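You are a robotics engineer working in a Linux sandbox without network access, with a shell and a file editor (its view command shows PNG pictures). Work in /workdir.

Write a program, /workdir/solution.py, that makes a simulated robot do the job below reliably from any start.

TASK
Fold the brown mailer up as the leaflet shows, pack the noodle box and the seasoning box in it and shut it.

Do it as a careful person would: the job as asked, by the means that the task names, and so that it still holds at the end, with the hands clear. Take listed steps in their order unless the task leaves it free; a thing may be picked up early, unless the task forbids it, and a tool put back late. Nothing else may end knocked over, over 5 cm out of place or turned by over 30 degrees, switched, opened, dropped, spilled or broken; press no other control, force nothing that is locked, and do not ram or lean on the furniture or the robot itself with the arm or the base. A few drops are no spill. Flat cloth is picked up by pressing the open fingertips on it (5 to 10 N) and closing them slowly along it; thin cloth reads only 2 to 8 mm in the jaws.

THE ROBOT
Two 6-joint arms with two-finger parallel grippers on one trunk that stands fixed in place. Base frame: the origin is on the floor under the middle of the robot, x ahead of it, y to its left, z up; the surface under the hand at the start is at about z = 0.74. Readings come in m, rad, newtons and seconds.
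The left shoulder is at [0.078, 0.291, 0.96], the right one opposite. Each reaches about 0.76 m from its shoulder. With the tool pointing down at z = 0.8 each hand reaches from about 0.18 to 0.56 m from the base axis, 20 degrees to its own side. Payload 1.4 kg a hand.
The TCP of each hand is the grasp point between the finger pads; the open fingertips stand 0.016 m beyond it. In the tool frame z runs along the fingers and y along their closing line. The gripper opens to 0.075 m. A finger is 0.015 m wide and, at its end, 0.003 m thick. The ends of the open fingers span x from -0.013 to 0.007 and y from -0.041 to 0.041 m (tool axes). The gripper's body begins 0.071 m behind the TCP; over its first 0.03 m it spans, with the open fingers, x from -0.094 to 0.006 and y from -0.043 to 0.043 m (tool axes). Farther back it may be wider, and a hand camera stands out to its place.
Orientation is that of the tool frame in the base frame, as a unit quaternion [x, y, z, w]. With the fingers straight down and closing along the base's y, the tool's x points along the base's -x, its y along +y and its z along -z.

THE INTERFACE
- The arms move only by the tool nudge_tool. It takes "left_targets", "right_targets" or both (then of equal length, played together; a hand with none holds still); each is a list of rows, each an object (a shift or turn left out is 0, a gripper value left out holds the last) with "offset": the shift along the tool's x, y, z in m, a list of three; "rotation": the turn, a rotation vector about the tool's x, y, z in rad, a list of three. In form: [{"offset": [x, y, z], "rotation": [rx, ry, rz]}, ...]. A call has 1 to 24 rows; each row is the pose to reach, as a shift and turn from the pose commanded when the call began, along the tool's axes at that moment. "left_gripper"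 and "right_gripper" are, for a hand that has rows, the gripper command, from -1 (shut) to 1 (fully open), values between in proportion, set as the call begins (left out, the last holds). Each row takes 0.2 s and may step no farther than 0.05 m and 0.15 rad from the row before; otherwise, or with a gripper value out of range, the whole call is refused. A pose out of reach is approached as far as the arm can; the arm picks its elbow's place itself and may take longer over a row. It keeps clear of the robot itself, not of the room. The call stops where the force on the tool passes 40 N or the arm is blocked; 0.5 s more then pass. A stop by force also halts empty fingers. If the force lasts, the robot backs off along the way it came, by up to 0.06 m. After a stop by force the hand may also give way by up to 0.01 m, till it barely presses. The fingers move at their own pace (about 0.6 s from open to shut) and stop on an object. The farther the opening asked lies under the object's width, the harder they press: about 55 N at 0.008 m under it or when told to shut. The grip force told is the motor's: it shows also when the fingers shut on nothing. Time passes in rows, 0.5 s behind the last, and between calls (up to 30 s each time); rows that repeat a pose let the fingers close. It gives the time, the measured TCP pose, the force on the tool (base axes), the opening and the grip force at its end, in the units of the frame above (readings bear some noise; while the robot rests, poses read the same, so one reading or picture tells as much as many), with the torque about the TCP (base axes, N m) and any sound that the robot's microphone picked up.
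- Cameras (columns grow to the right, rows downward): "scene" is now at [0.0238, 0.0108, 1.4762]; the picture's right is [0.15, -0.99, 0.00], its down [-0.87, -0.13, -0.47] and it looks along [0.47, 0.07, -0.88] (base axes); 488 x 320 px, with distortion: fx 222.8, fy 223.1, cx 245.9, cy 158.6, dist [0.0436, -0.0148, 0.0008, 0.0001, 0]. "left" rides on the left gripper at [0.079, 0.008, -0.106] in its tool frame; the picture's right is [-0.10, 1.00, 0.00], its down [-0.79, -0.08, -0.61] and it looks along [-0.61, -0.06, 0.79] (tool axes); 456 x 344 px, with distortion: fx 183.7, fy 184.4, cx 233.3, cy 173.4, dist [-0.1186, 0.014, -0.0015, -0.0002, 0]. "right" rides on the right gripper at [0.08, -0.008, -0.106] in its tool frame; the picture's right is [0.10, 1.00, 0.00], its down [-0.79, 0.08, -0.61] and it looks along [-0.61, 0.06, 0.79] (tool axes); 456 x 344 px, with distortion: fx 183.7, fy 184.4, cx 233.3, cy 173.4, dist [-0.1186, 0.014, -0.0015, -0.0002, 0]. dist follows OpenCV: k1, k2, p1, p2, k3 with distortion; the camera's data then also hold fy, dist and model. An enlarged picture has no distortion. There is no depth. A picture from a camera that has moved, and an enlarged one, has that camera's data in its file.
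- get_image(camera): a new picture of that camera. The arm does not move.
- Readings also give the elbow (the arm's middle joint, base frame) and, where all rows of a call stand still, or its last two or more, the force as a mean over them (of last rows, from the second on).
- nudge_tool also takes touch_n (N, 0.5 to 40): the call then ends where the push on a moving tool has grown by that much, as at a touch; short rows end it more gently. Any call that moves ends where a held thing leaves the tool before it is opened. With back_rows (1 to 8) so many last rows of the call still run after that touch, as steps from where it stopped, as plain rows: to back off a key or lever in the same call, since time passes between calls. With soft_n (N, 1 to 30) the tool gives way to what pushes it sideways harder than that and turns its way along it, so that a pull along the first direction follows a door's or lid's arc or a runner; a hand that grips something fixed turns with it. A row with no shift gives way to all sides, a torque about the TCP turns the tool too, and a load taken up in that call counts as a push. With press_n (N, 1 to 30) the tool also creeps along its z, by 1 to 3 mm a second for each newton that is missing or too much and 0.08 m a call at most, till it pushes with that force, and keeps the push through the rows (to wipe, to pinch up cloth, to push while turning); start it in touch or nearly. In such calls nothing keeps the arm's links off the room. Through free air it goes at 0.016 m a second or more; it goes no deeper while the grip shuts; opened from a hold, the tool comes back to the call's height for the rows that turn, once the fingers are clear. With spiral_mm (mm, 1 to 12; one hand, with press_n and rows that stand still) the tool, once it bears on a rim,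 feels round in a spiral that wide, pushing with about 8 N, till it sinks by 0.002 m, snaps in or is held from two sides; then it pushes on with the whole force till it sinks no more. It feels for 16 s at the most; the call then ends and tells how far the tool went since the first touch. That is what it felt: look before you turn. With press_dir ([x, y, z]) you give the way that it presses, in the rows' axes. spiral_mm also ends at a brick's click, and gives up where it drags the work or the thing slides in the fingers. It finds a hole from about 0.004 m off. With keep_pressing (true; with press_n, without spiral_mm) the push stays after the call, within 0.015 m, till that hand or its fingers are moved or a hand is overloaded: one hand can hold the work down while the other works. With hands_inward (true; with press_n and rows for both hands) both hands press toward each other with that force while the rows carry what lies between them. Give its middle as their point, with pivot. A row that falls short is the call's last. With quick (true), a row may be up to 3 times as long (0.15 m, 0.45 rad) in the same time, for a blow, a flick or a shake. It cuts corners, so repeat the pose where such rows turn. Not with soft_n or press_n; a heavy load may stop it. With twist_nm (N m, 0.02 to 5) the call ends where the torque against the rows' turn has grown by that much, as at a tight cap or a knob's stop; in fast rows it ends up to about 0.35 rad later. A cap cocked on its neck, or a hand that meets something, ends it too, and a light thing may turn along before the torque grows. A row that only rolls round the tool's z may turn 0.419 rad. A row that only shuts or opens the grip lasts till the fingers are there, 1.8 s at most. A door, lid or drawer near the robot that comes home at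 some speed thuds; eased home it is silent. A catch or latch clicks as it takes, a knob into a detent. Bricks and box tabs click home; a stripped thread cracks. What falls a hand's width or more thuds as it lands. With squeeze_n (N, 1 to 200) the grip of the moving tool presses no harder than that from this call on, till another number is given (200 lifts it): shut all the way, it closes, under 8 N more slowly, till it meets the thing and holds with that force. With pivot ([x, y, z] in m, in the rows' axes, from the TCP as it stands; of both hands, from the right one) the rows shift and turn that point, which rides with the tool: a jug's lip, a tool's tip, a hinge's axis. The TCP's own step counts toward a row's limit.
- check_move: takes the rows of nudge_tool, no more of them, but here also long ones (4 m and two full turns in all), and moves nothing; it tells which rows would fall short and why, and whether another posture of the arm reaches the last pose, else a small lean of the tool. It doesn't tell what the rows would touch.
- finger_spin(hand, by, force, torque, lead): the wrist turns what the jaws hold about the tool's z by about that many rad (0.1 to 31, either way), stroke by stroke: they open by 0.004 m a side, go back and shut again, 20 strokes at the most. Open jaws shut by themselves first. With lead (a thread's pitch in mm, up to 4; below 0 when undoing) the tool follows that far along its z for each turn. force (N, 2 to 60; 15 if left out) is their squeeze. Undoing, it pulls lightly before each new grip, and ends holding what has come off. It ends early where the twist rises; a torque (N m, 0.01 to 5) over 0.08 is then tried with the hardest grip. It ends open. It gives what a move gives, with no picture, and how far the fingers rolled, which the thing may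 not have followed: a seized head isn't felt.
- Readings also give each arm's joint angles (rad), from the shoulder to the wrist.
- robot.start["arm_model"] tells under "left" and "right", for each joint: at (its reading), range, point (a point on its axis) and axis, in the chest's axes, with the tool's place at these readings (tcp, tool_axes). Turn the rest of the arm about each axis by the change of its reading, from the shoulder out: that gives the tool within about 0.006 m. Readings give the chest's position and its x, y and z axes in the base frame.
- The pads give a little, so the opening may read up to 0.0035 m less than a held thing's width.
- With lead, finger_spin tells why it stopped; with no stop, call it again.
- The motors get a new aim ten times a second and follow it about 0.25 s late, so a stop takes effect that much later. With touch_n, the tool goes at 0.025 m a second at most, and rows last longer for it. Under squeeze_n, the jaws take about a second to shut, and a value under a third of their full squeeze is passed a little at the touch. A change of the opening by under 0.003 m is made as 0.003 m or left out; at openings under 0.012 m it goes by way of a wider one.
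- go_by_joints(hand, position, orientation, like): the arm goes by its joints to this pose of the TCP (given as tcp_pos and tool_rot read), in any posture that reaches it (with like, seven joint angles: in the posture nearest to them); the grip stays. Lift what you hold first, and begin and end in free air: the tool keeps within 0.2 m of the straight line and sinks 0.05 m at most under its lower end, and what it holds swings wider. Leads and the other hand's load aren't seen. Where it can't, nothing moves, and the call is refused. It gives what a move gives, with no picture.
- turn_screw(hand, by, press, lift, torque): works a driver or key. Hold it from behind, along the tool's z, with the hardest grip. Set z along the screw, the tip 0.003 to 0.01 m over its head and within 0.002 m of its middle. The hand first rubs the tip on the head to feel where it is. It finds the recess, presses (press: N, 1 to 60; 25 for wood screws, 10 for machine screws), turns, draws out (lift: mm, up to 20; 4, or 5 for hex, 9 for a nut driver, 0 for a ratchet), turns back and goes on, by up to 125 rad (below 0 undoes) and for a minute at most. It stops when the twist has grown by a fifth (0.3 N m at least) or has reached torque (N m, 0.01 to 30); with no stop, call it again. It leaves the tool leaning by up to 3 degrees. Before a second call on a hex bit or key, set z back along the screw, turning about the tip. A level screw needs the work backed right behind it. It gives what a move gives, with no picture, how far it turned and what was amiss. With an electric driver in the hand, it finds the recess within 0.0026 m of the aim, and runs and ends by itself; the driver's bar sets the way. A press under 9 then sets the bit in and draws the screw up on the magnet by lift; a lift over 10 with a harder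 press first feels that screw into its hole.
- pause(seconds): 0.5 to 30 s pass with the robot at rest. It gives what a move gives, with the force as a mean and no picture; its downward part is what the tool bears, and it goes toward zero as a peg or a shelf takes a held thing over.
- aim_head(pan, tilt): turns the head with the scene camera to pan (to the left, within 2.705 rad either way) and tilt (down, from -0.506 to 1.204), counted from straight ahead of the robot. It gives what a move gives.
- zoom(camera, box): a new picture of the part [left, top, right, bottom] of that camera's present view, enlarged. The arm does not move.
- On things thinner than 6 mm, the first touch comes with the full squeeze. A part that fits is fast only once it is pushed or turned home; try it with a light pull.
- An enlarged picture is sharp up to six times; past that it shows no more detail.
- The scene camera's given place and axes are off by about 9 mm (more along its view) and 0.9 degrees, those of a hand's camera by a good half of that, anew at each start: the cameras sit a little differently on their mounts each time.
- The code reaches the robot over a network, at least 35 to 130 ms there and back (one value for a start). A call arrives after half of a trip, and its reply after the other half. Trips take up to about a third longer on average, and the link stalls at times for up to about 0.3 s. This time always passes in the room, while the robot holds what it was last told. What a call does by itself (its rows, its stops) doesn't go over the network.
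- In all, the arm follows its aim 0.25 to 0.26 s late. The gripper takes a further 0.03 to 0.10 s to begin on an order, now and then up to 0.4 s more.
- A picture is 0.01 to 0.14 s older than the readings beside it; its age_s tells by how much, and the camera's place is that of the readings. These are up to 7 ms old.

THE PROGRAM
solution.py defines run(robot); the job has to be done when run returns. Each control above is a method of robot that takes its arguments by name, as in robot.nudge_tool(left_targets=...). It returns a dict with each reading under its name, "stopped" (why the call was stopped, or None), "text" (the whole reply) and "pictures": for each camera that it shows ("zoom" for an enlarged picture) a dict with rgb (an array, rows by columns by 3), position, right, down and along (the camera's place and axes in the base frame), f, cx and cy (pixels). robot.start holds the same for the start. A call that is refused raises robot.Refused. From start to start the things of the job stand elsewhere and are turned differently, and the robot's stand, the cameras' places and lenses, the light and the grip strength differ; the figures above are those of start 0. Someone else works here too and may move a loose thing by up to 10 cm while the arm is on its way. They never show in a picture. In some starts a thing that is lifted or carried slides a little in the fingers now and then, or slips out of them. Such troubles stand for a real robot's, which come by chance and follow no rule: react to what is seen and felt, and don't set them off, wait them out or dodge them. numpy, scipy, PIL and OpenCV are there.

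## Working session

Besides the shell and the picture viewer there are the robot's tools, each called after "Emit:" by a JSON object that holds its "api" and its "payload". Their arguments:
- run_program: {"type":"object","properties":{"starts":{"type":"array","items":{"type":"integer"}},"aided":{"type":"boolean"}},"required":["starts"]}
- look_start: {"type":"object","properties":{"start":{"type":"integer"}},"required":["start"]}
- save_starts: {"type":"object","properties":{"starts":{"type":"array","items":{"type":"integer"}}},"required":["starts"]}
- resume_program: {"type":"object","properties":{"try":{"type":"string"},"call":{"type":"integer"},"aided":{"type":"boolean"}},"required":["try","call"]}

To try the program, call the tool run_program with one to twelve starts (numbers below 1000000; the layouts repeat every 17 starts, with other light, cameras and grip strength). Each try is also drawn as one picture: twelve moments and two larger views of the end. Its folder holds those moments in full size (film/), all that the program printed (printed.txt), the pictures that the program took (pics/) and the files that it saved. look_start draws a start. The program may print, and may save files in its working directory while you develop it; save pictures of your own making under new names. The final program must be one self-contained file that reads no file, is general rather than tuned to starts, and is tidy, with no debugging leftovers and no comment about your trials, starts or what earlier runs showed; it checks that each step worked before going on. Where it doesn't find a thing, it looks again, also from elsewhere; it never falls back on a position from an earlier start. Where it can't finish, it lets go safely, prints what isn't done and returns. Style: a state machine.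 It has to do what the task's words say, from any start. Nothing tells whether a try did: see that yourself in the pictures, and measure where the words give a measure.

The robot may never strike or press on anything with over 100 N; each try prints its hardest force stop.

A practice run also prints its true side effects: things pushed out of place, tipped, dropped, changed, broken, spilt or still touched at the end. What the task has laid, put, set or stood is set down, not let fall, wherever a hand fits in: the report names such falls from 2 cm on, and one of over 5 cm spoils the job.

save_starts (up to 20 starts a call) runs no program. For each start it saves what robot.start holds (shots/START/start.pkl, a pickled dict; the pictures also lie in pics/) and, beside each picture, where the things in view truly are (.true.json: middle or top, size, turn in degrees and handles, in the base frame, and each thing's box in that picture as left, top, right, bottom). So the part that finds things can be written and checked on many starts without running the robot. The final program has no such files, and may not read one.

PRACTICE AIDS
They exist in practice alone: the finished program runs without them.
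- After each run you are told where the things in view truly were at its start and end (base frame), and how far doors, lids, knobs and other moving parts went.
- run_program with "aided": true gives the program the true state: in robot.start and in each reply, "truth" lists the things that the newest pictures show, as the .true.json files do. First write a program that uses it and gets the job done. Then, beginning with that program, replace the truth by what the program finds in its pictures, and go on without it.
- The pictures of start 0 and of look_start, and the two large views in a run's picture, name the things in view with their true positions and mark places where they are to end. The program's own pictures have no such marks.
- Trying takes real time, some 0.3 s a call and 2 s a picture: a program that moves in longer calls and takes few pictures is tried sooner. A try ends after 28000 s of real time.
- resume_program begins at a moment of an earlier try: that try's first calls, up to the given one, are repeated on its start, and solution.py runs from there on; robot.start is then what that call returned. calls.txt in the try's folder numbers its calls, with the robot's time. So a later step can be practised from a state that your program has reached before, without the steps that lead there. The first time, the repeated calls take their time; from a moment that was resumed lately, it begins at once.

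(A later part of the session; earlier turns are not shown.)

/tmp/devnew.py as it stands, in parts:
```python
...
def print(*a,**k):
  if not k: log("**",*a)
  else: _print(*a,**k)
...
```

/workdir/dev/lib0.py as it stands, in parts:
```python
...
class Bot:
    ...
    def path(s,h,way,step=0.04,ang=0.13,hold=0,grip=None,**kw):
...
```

```bash
cd /workdir; python3 - <<'E'
import glob,cv2,numpy as np
ims=[]
for d in sorted(glob.glob('runs/080_start*')):
    f=sorted(glob.glob(d+'/pics/*_right.png'))[-1]
    im=cv2.imread(f)[20:165,160:300]; im=cv2.resize(im,None,fx=3,fy=3,interpolation=cv2.INTER_CUBIC)
    cv2.putText(im,d.split('start')[1],(5,25),0,0.9,(0,0,255),2); ims.append(im)
m=np.vstack([np.hstack(ims[i:i+4]) for i in range(0,12,4)]); cv2.imwrite('/tmp/m080b.png',m); print(m.shape)
E
ls runs/080_start17012; sed -n '545,640p' runs/080_start17012/calls.txt | tr '\n' ';' | cut -c1-3500; echo; ls runs/080_start17012/pics | tail -45 | grep png | tr '\n' ' '
```

```text
(1305, 1680, 3)
calls.txt
film
film.png
pics
printed.txt
solution.py
545 1059.7 s nudge_tool;546 1060.5 s nudge_tool;547 1060.5 s zoom;548 1060.7 s zoom;549 1060.8 s zoom;550 1066.4 s nudge_tool;551 1066.5 s zoom;552 1068.1 s nudge_tool;553 1069.5 s nudge_tool;554 1070.9 s nudge_tool;555 1071.0 s zoom;556 1072.2 s nudge_tool;557 1073.0 s nudge_tool;558 1074.4 s nudge_tool;559 1075.5 s nudge_tool;560 1081.1 s nudge_tool;561 1081.2 s zoom;562 1081.4 s zoom;563 1084.3 s nudge_tool;564 1084.3 s get_image;565 1085.1 s nudge_tool;566 1086.5 s nudge_tool;567 1089.1 s nudge_tool;568 1089.9 s nudge_tool;569 1090.7 s nudge_tool;570 1094.8 s nudge_tool;571 1094.9 s zoom;572 1098.4 s nudge_tool;573 1099.6 s nudge_tool;574 1100.5 s nudge_tool;575 1101.9 s nudge_tool;576 1102.9 s nudge_tool;577 1104.3 s nudge_tool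;578 1105.6 s nudge_tool;579 1106.8 s nudge_tool;580 1108.4 s nudge_tool;581 1114.9 s nudge_tool;582 1116.1 s nudge_tool;583 1116.2 s zoom;584 1116.3 s zoom;585 1116.4 s zoom;586 1119.3 s nudge_tool;587 1124.8 s nudge_tool;588 1124.8 s zoom;589 1126.7 s nudge_tool;590 1128.1 s nudge_tool;591 1130.6 s nudge_tool;592 1130.7 s zoom;593 1135.8 s nudge_tool;594 1139.6 s nudge_tool;595 1140.6 s nudge_tool;596 1141.6 s nudge_tool;597 1142.5 s nudge_tool;598 1143.5 s nudge_tool;599 1145.2 s nudge_tool;600 1146.2 s nudge_tool;601 1147.2 s nudge_tool;602 1148.3 s nudge_tool;603 1149.3 s nudge_tool;604 1150.3 s nudge_tool;605 1151.5 s nudge_tool;606 1152.5 s nudge_tool;607 1163.0 s pause;608 1165.8 s nudge_tool;609 1165.9 s zoom;610 1171.4 s nudge_tool;611 1172.4 s nudge_tool;612 1173.8 s nudge_tool;613 1174.9 s nudge_tool;614 1180.3 s nudge_tool;615 1180.3 s zoom;616 1181.0 s zoom;617 1183.3 s nudge_tool;618 1188.8 s nudge_tool;619 1188.9 s zoom;620 1190.6 s nudge_tool;621 1192.0 s nudge_tool;622 1194.6 s nudge_tool;623 1194.7 s zoom;624 1200.4 s nudge_tool;625 1204.2 s nudge_tool;626 1205.1 s nudge_tool;627 1206.1 s nudge_tool;628 1207.1 s nudge_tool;629 1208.3 s nudge_tool;630 1209.2 s nudge_tool;631 1210.4 s nudge_tool;632 1211.4 s nudge_tool;633 1212.4 s nudge_tool;634 1213.6 s nudge_tool;635 1214.6 s nudge_tool;636 1215.6 s nudge_tool;637 1226.2 s pause;638 1229.0 s nudge_tool;639 1229.0 s zoom;640 1234.4 s nudge_tool;

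607_zoom.png 614_zoom.png 615_zoom.png 617_right.png 624_zoom.png 636_zoom.png 637_zoom.png 638_zoom.png 641_zoom.png 645_zoom.png 663_zoom.png 669_zoom.png 670_zoom.png 673_zoom.png 677_zoom.png 694_zoom.png 701_zoom.png 703_right.png 704_zoom.png 718_right.png 721_zoom.png 726_zoom.png 769_right.png 
```

View /tmp/m080b.png

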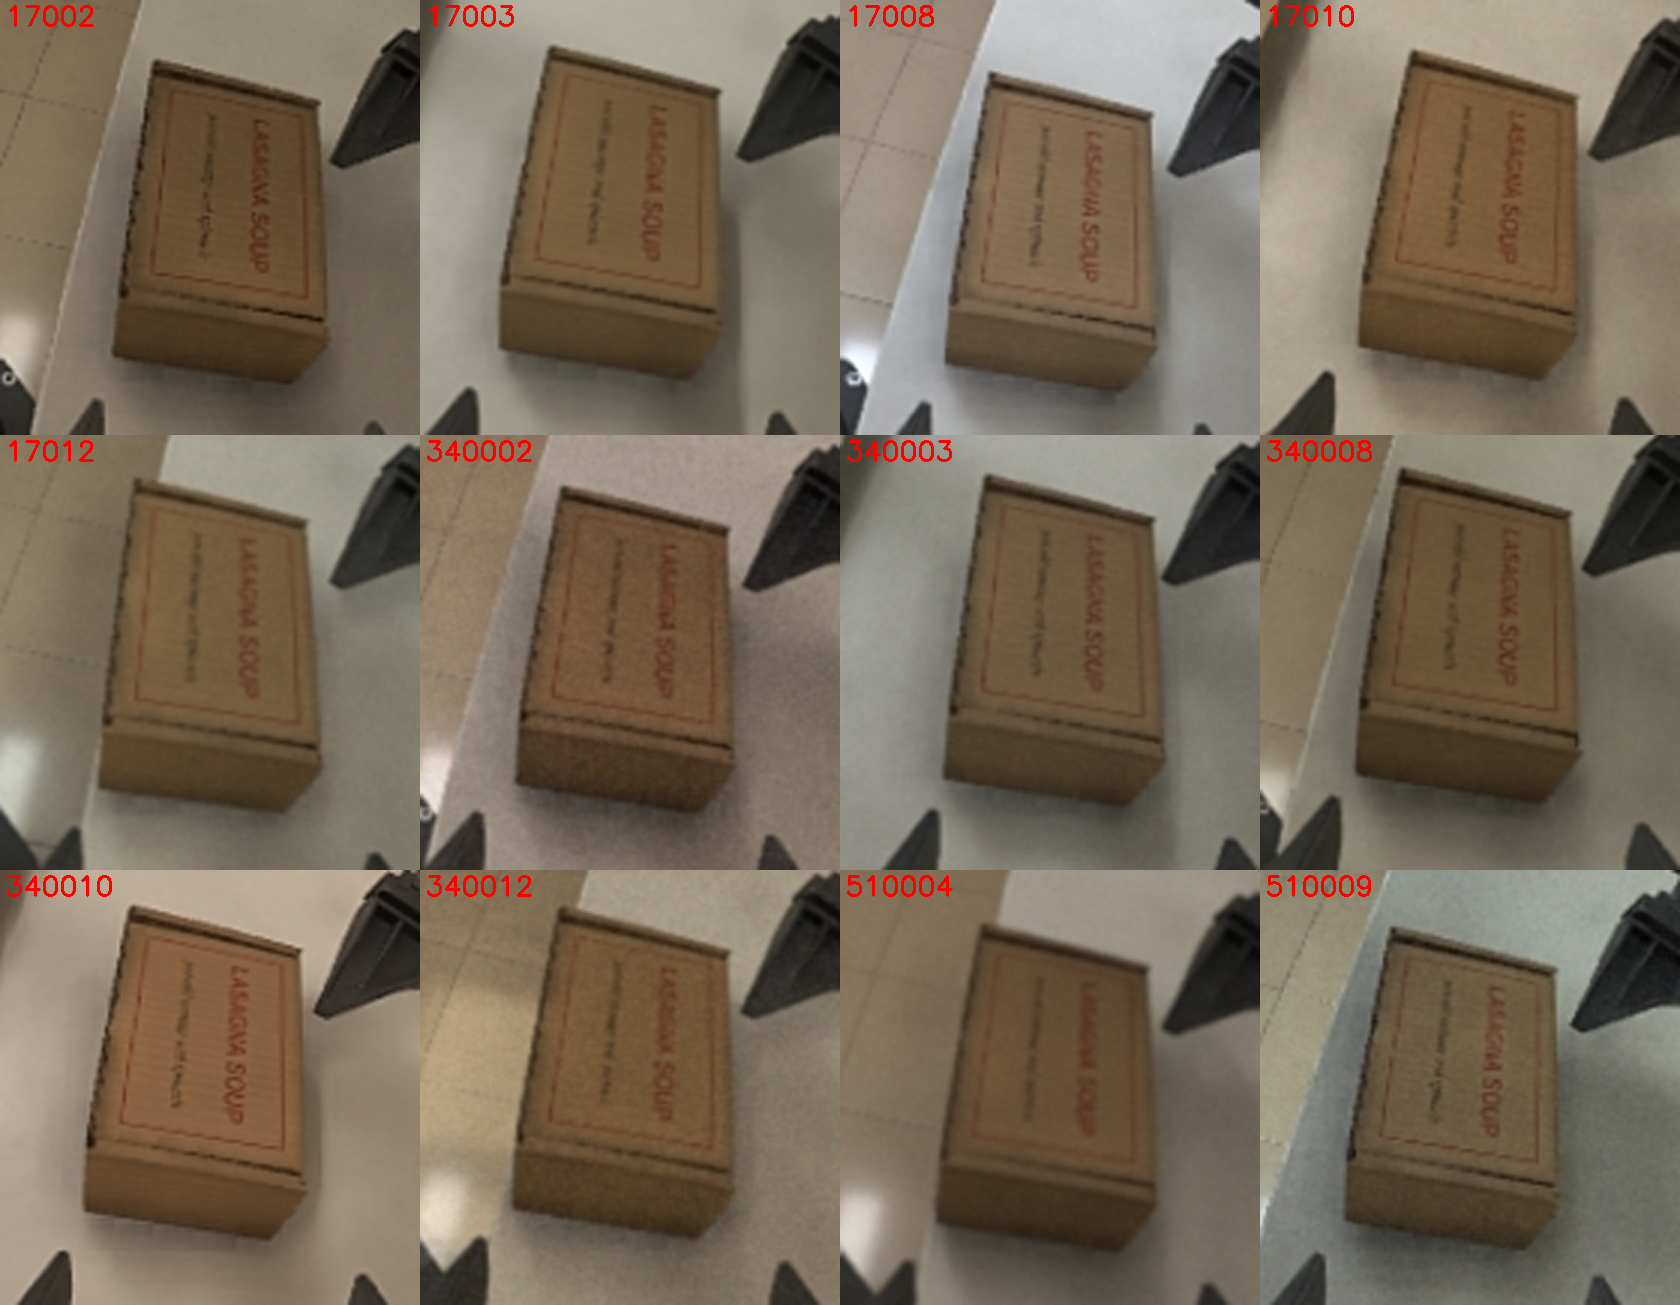

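```bash
cd /workdir; sed -n 1,125p src/l_shut.py
```

```text
# ---------------------------------------------------------------- packing and shutting

TUCK_X = -40.0
TUCK_KEYS = [(14, 110, 4), (23, 113, 6), (32, 115, 10), (42, 117, 19), (51, 121, 28), (58, 122, 35), (66, 120, 42)]
LID_GUESSES = [{"lid": lid, "flap": flap} for lid in range(0, 90, 22) for flap in (25, 60, 92)]


class Packer(Builder):

    def packed_box(self, name, level):
        """The box as it is seen inside the mailer, lying this high, or None."""
        picture = self.scene(apply(self.mailer.frame, block((-90, 90), (-58, 58), (0, 50))))
        box = find_box(name, picture, self.white, TABLE + level)
        log("packed", box and (inverse(self.mailer.frame) @ box.frame)[:3, 3], box and yaw_of(box.frame), self.robot.tstr())
        if box and (abs(apply(inverse(self.mailer.frame), box.frame[:3, 3])[:2]) < (SIDE_X, WALL_Y)).all():
            return box
        return None

    def pack(self, name):
        """Sets a box into the mailer: the noodle box on the base, the seasoning box on the noodle box."""
        self.face_front()
        spot = vec(0, 13, CARD)
        if name == "seasoning box":
            spot = apply(inverse(self.mailer.frame) @ self.boxes["noodle box"].frame, BOX_SIZES["noodle box"][2] * EZ)
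            spot[:2] = spot[:2].clip((-25, -5), (25, 15))
        if not self.failures or not self.packed_box(name, spot[2]):
            self.clear_box(name, mailer_points(self.mailer)[::4])
            self.put_in(self.boxes[name], spot)
            self.look_at_mailer()
        box = self.packed_box(name, spot[2])
        if box is None:
            raise Trouble("the %s is not to be seen in the mailer" % name)
        self.boxes[name] = box

    def put_in(self, box, spot):
        arm, grasp = self.arm_for(box), self.grasps(box)[0]
        tipped = turn(EX, 14, (0, -box.size[1] / 2, 0))

        def over(height, aside=0, before=0):
            at = shift(spot[0] - arm.side * aside, spot[1] - before, height)
            return self.mailer.frame @ at @ tipped @ hand(grasp[:3, 3], -EZ, -arm.side * EX)

        self.take_box(arm, box, grasp)
        self.move({arm: [shift(z=10) @ arm.aim]})
        self.carry(arm, over(24, 205, 15))
        self.confirm_mailer()
        self.move({arm: [over(86, 195, 15), over(86, 0, 15)]}, step=20)
        lead = self.steer(arm, [(over(76), 0 * EZ)], step=15)
        lead = self.steer(arm, [(over(spot[2] + 8), 0 * EZ)], lead, step=15)
        self.move({arm: [pose(lead) @ over(spot[2] - 3)]}, step=4, rest=1)
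        say(self, arm, tag="down")
        arm.load = []
        self.grip({arm: box.size[1] + 4})
        self.grip({arm: box.size[1] + 12})
        self.move({arm: [over(spot[2]) @ shift(z=-25), over(spot[2] + 10) @ shift(z=-60)]}, step=15)
        self.park(arm)

    def fold_wing(self, side):
        """One finger pushes a wing round while the other gets behind the lid; then the jaws close on both."""
        worker, hinge = self.arm_toward(side * EX), ("wing", side)
        self.hold_front(side, 14)
        spot, turned = (side * (WING_X + 32), 160), attitude(174, 69, 354, side)
        give, effort = ramp((-14, 0), (15, 9), (90, 0)), ramp((0, 0), (30, 3), (100, 3), (125, 0))

        def at(angle, width):
            T, normal = self.bearing({hinge: angle, "lid": give(angle)}, hinge, spot, turned)
            return pose((width / 2 + 1.5) * self.mailer.frame[:3, 1]) @ T, effort(angle) * normal

        rest, goal = self.look_at_crease(hinge), 152
        for _ in range(3):
            if rest >= 86:
                break
            self.travel(worker, at(rest - 14, 52)[0] @ shift(z=-40), 52, keep=8)
            lead = self.steer(worker, [at(a, 52) for a in np.linspace(rest - 14, 103, 12)], step=12)
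            say(self, worker, tag="round")
            for angle in (113, 125, 138, goal):
                width = 32 * sin(angle) + CARD + max(0, 130 - angle) / 2
                lead = self.steer(worker, [at(angle, width)], lead, widths={worker: width}, step=6, squeeze_n=25)
                say(self, worker, tag="wing %d w%.0f" % (angle, width))
            self.read(self.robot.pause(seconds=10))
            say(self, worker, tag="held")
            way = [at(angle, 52)[0] for angle in (120, 100, 75)]
            self.move({worker: way + [way[-1] @ shift(z=-50)]}, {worker: 52}, step=12)
            self.mailer = self.mailer.changed({hinge: set_angle(goal)})
            rest = self.look_at_crease(hinge)
            goal += min(90 - rest, 8)
        self.park(worker)
        self.let_loose()
        if self.look_at_crease(hinge) < 84:
            raise Trouble("the wing springs back")

    def look_at_lid(self):
        """Fits lid and tuck flap to a picture from beside the mailer, as the head sees both nearly edge on."""
        arm = self.right
        views = [self.mailer.frame @ shift(205, -20, 180) @ attitude(175, lean, 180) for lean in (58, 52, 46)]
        self.travel(arm, max(views, key=lambda T: min(arm.margin([T]), 0.1)), FULL_WIDTH, rest=2, keep=30)
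        pictures, loose = [self.hand_picture(arm)], {"lid": 9.0, "flap": 12.0}
        keep_look(self, pictures, "side", None)
        fit = max((Fit(self.mailer.changed(guess), pictures, vec(4, 4, 3, 0.7, 0.7, 1.5), loose)
                   for guess in LID_GUESSES), key=lambda f: f.score)
        seen_log(self, fit, loose)
        if fit.share < 0.5:
            raise Trouble("the lid does not look as it should")
        self.mailer = self.mailer.changed({hinge: fit.mailer.angles[hinge] for hinge in loose})
        self.locked |= set(loose)
        return self.mailer.angles["lid"], self.mailer.angles["flap"]

    def at_flap_edge(self, lid, flap, lean, above):
        """A hand from the front whose fingers' flank passes this far above the tuck flap's edge."""
        edge = apply(self.mailer.changed({"lid": lid, "flap": flap}).frames()["flap"], (0, FLAP_END, CARD / 2))
        R = pose(R=self.mailer.frame[:3, :3]) @ attitude(92, lean, 2)
        return pose(edge + 14 * R[:3, 2] + above * np.sign(R[2, 1]) * R[:3, 1]) @ R

    def fold_flap(self, goal):
        """Presses on the tuck flap's edge with a nearly level finger, so that it folds while the lid stays up."""
        arm, lid, flap = self.right, self.mailer.angles["lid"], self.mailer.angles["flap"]
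        down = -self.mailer.frames()["lid"][:3, 1]

        def at(angle):
            leaning = lid + (angle - flap) / 10
            T = self.at_flap_edge(leaning, angle, 76, 4.5 + max(0, leaning + angle - 100) / 4)
            return T, down * np.clip(angle - flap, 0, 25) / (7 * sin(angle))
```

```bash
cd /workdir; python3 - <<'E'
import glob,cv2,numpy as np,os
d='runs/080_start17012'
files=[f for f in sorted(glob.glob(d+'/pics/*.png')) if not os.path.basename(f).startswith('000')]
calls=[l.split() for l in open(d+'/calls.txt')]; pc=[(int(c[0]),c[1]) for c in calls if c[-1] in('zoom','get_image')]
ims=[]
for f,(n,t) in zip(files,pc):
    if 505<=n<=562:
        im=cv2.resize(cv2.imread(f),(330,240)); cv2.putText(im,'%d %ss'%(n,t),(5,22),0,0.7,(0,0,255),2); ims.append(im)
print(len(ims))
while len(ims)%5: ims.append(0*ims[0])
cv2.imwrite('/tmp/slip.png',np.vstack([np.hstack(ims[i:i+5]) for i in range(0,len(ims),5)]))
E
sed -n '505,545p' runs/080_start17012/calls.txt | tr '\n' ';'
```

```text
16
505 1001.8 s nudge_tool;506 1001.9 s get_image;507 1002.7 s nudge_tool;508 1004.1 s nudge_tool;509 1006.4 s nudge_tool;510 1007.2 s nudge_tool;511 1008.0 s nudge_tool;512 1011.2 s nudge_tool;513 1013.6 s nudge_tool;514 1015.0 s nudge_tool;515 1016.6 s nudge_tool;516 1017.5 s nudge_tool;517 1017.6 s zoom;518 1022.0 s nudge_tool;519 1022.8 s go_by_joints;520 1023.5 s go_by_joints;521 1023.6 s zoom;522 1023.8 s zoom;523 1024.0 s zoom;524 1024.1 s zoom;525 1024.2 s zoom;526 1028.9 s nudge_tool;527 1028.9 s get_image;528 1029.7 s nudge_tool;529 1031.1 s nudge_tool;530 1033.3 s nudge_tool;531 1034.1 s nudge_tool;532 1034.8 s nudge_tool;533 1039.0 s nudge_tool;534 1039.1 s zoom;535 1042.6 s nudge_tool;536 1043.8 s nudge_tool;537 1044.7 s nudge_tool;538 1046.5 s nudge_tool;539 1047.5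 s nudge_tool;540 1048.5 s nudge_tool;541 1049.8 s nudge_tool;542 1051.2 s nudge_tool;543 1052.4 s nudge_tool;544 1054.0 s nudge_tool;545 1059.7 s nudge_tool;
```

View /tmp/slip.png

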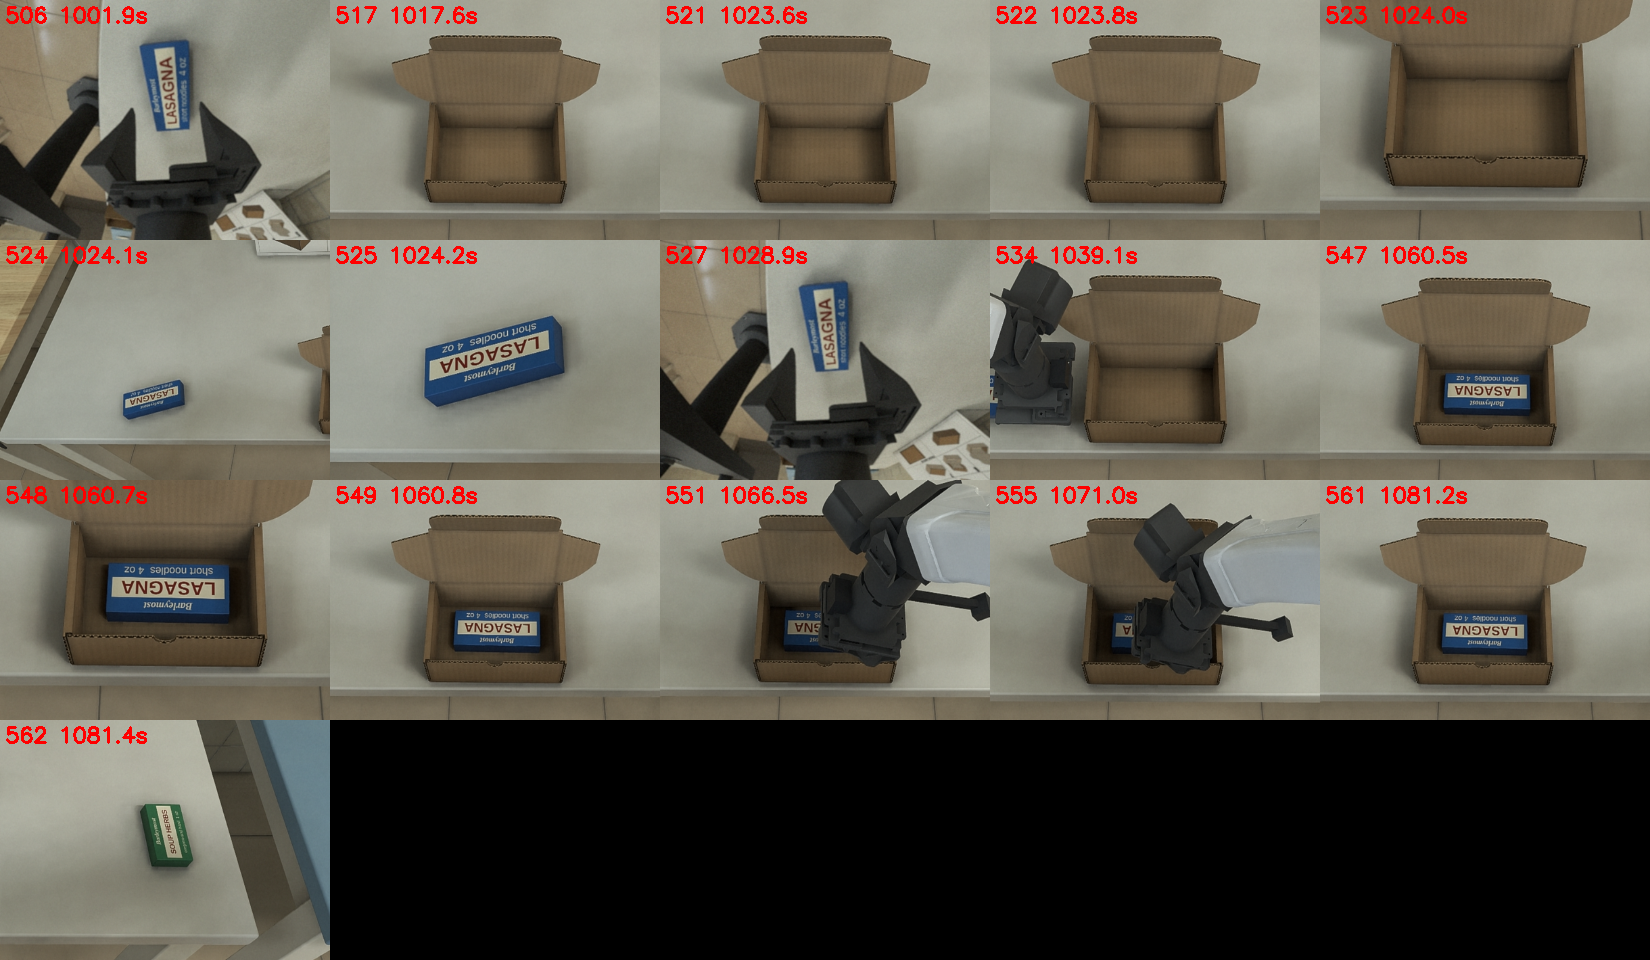

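```bash
cd /workdir; cmp solution.py runs/080_start17012/solution.py && cmp solution.py runs/079_start281/solution.py && echo "solution.py is the version of the last 24 tries"
```

```text
solution.py is the version of the last 24 tries
```

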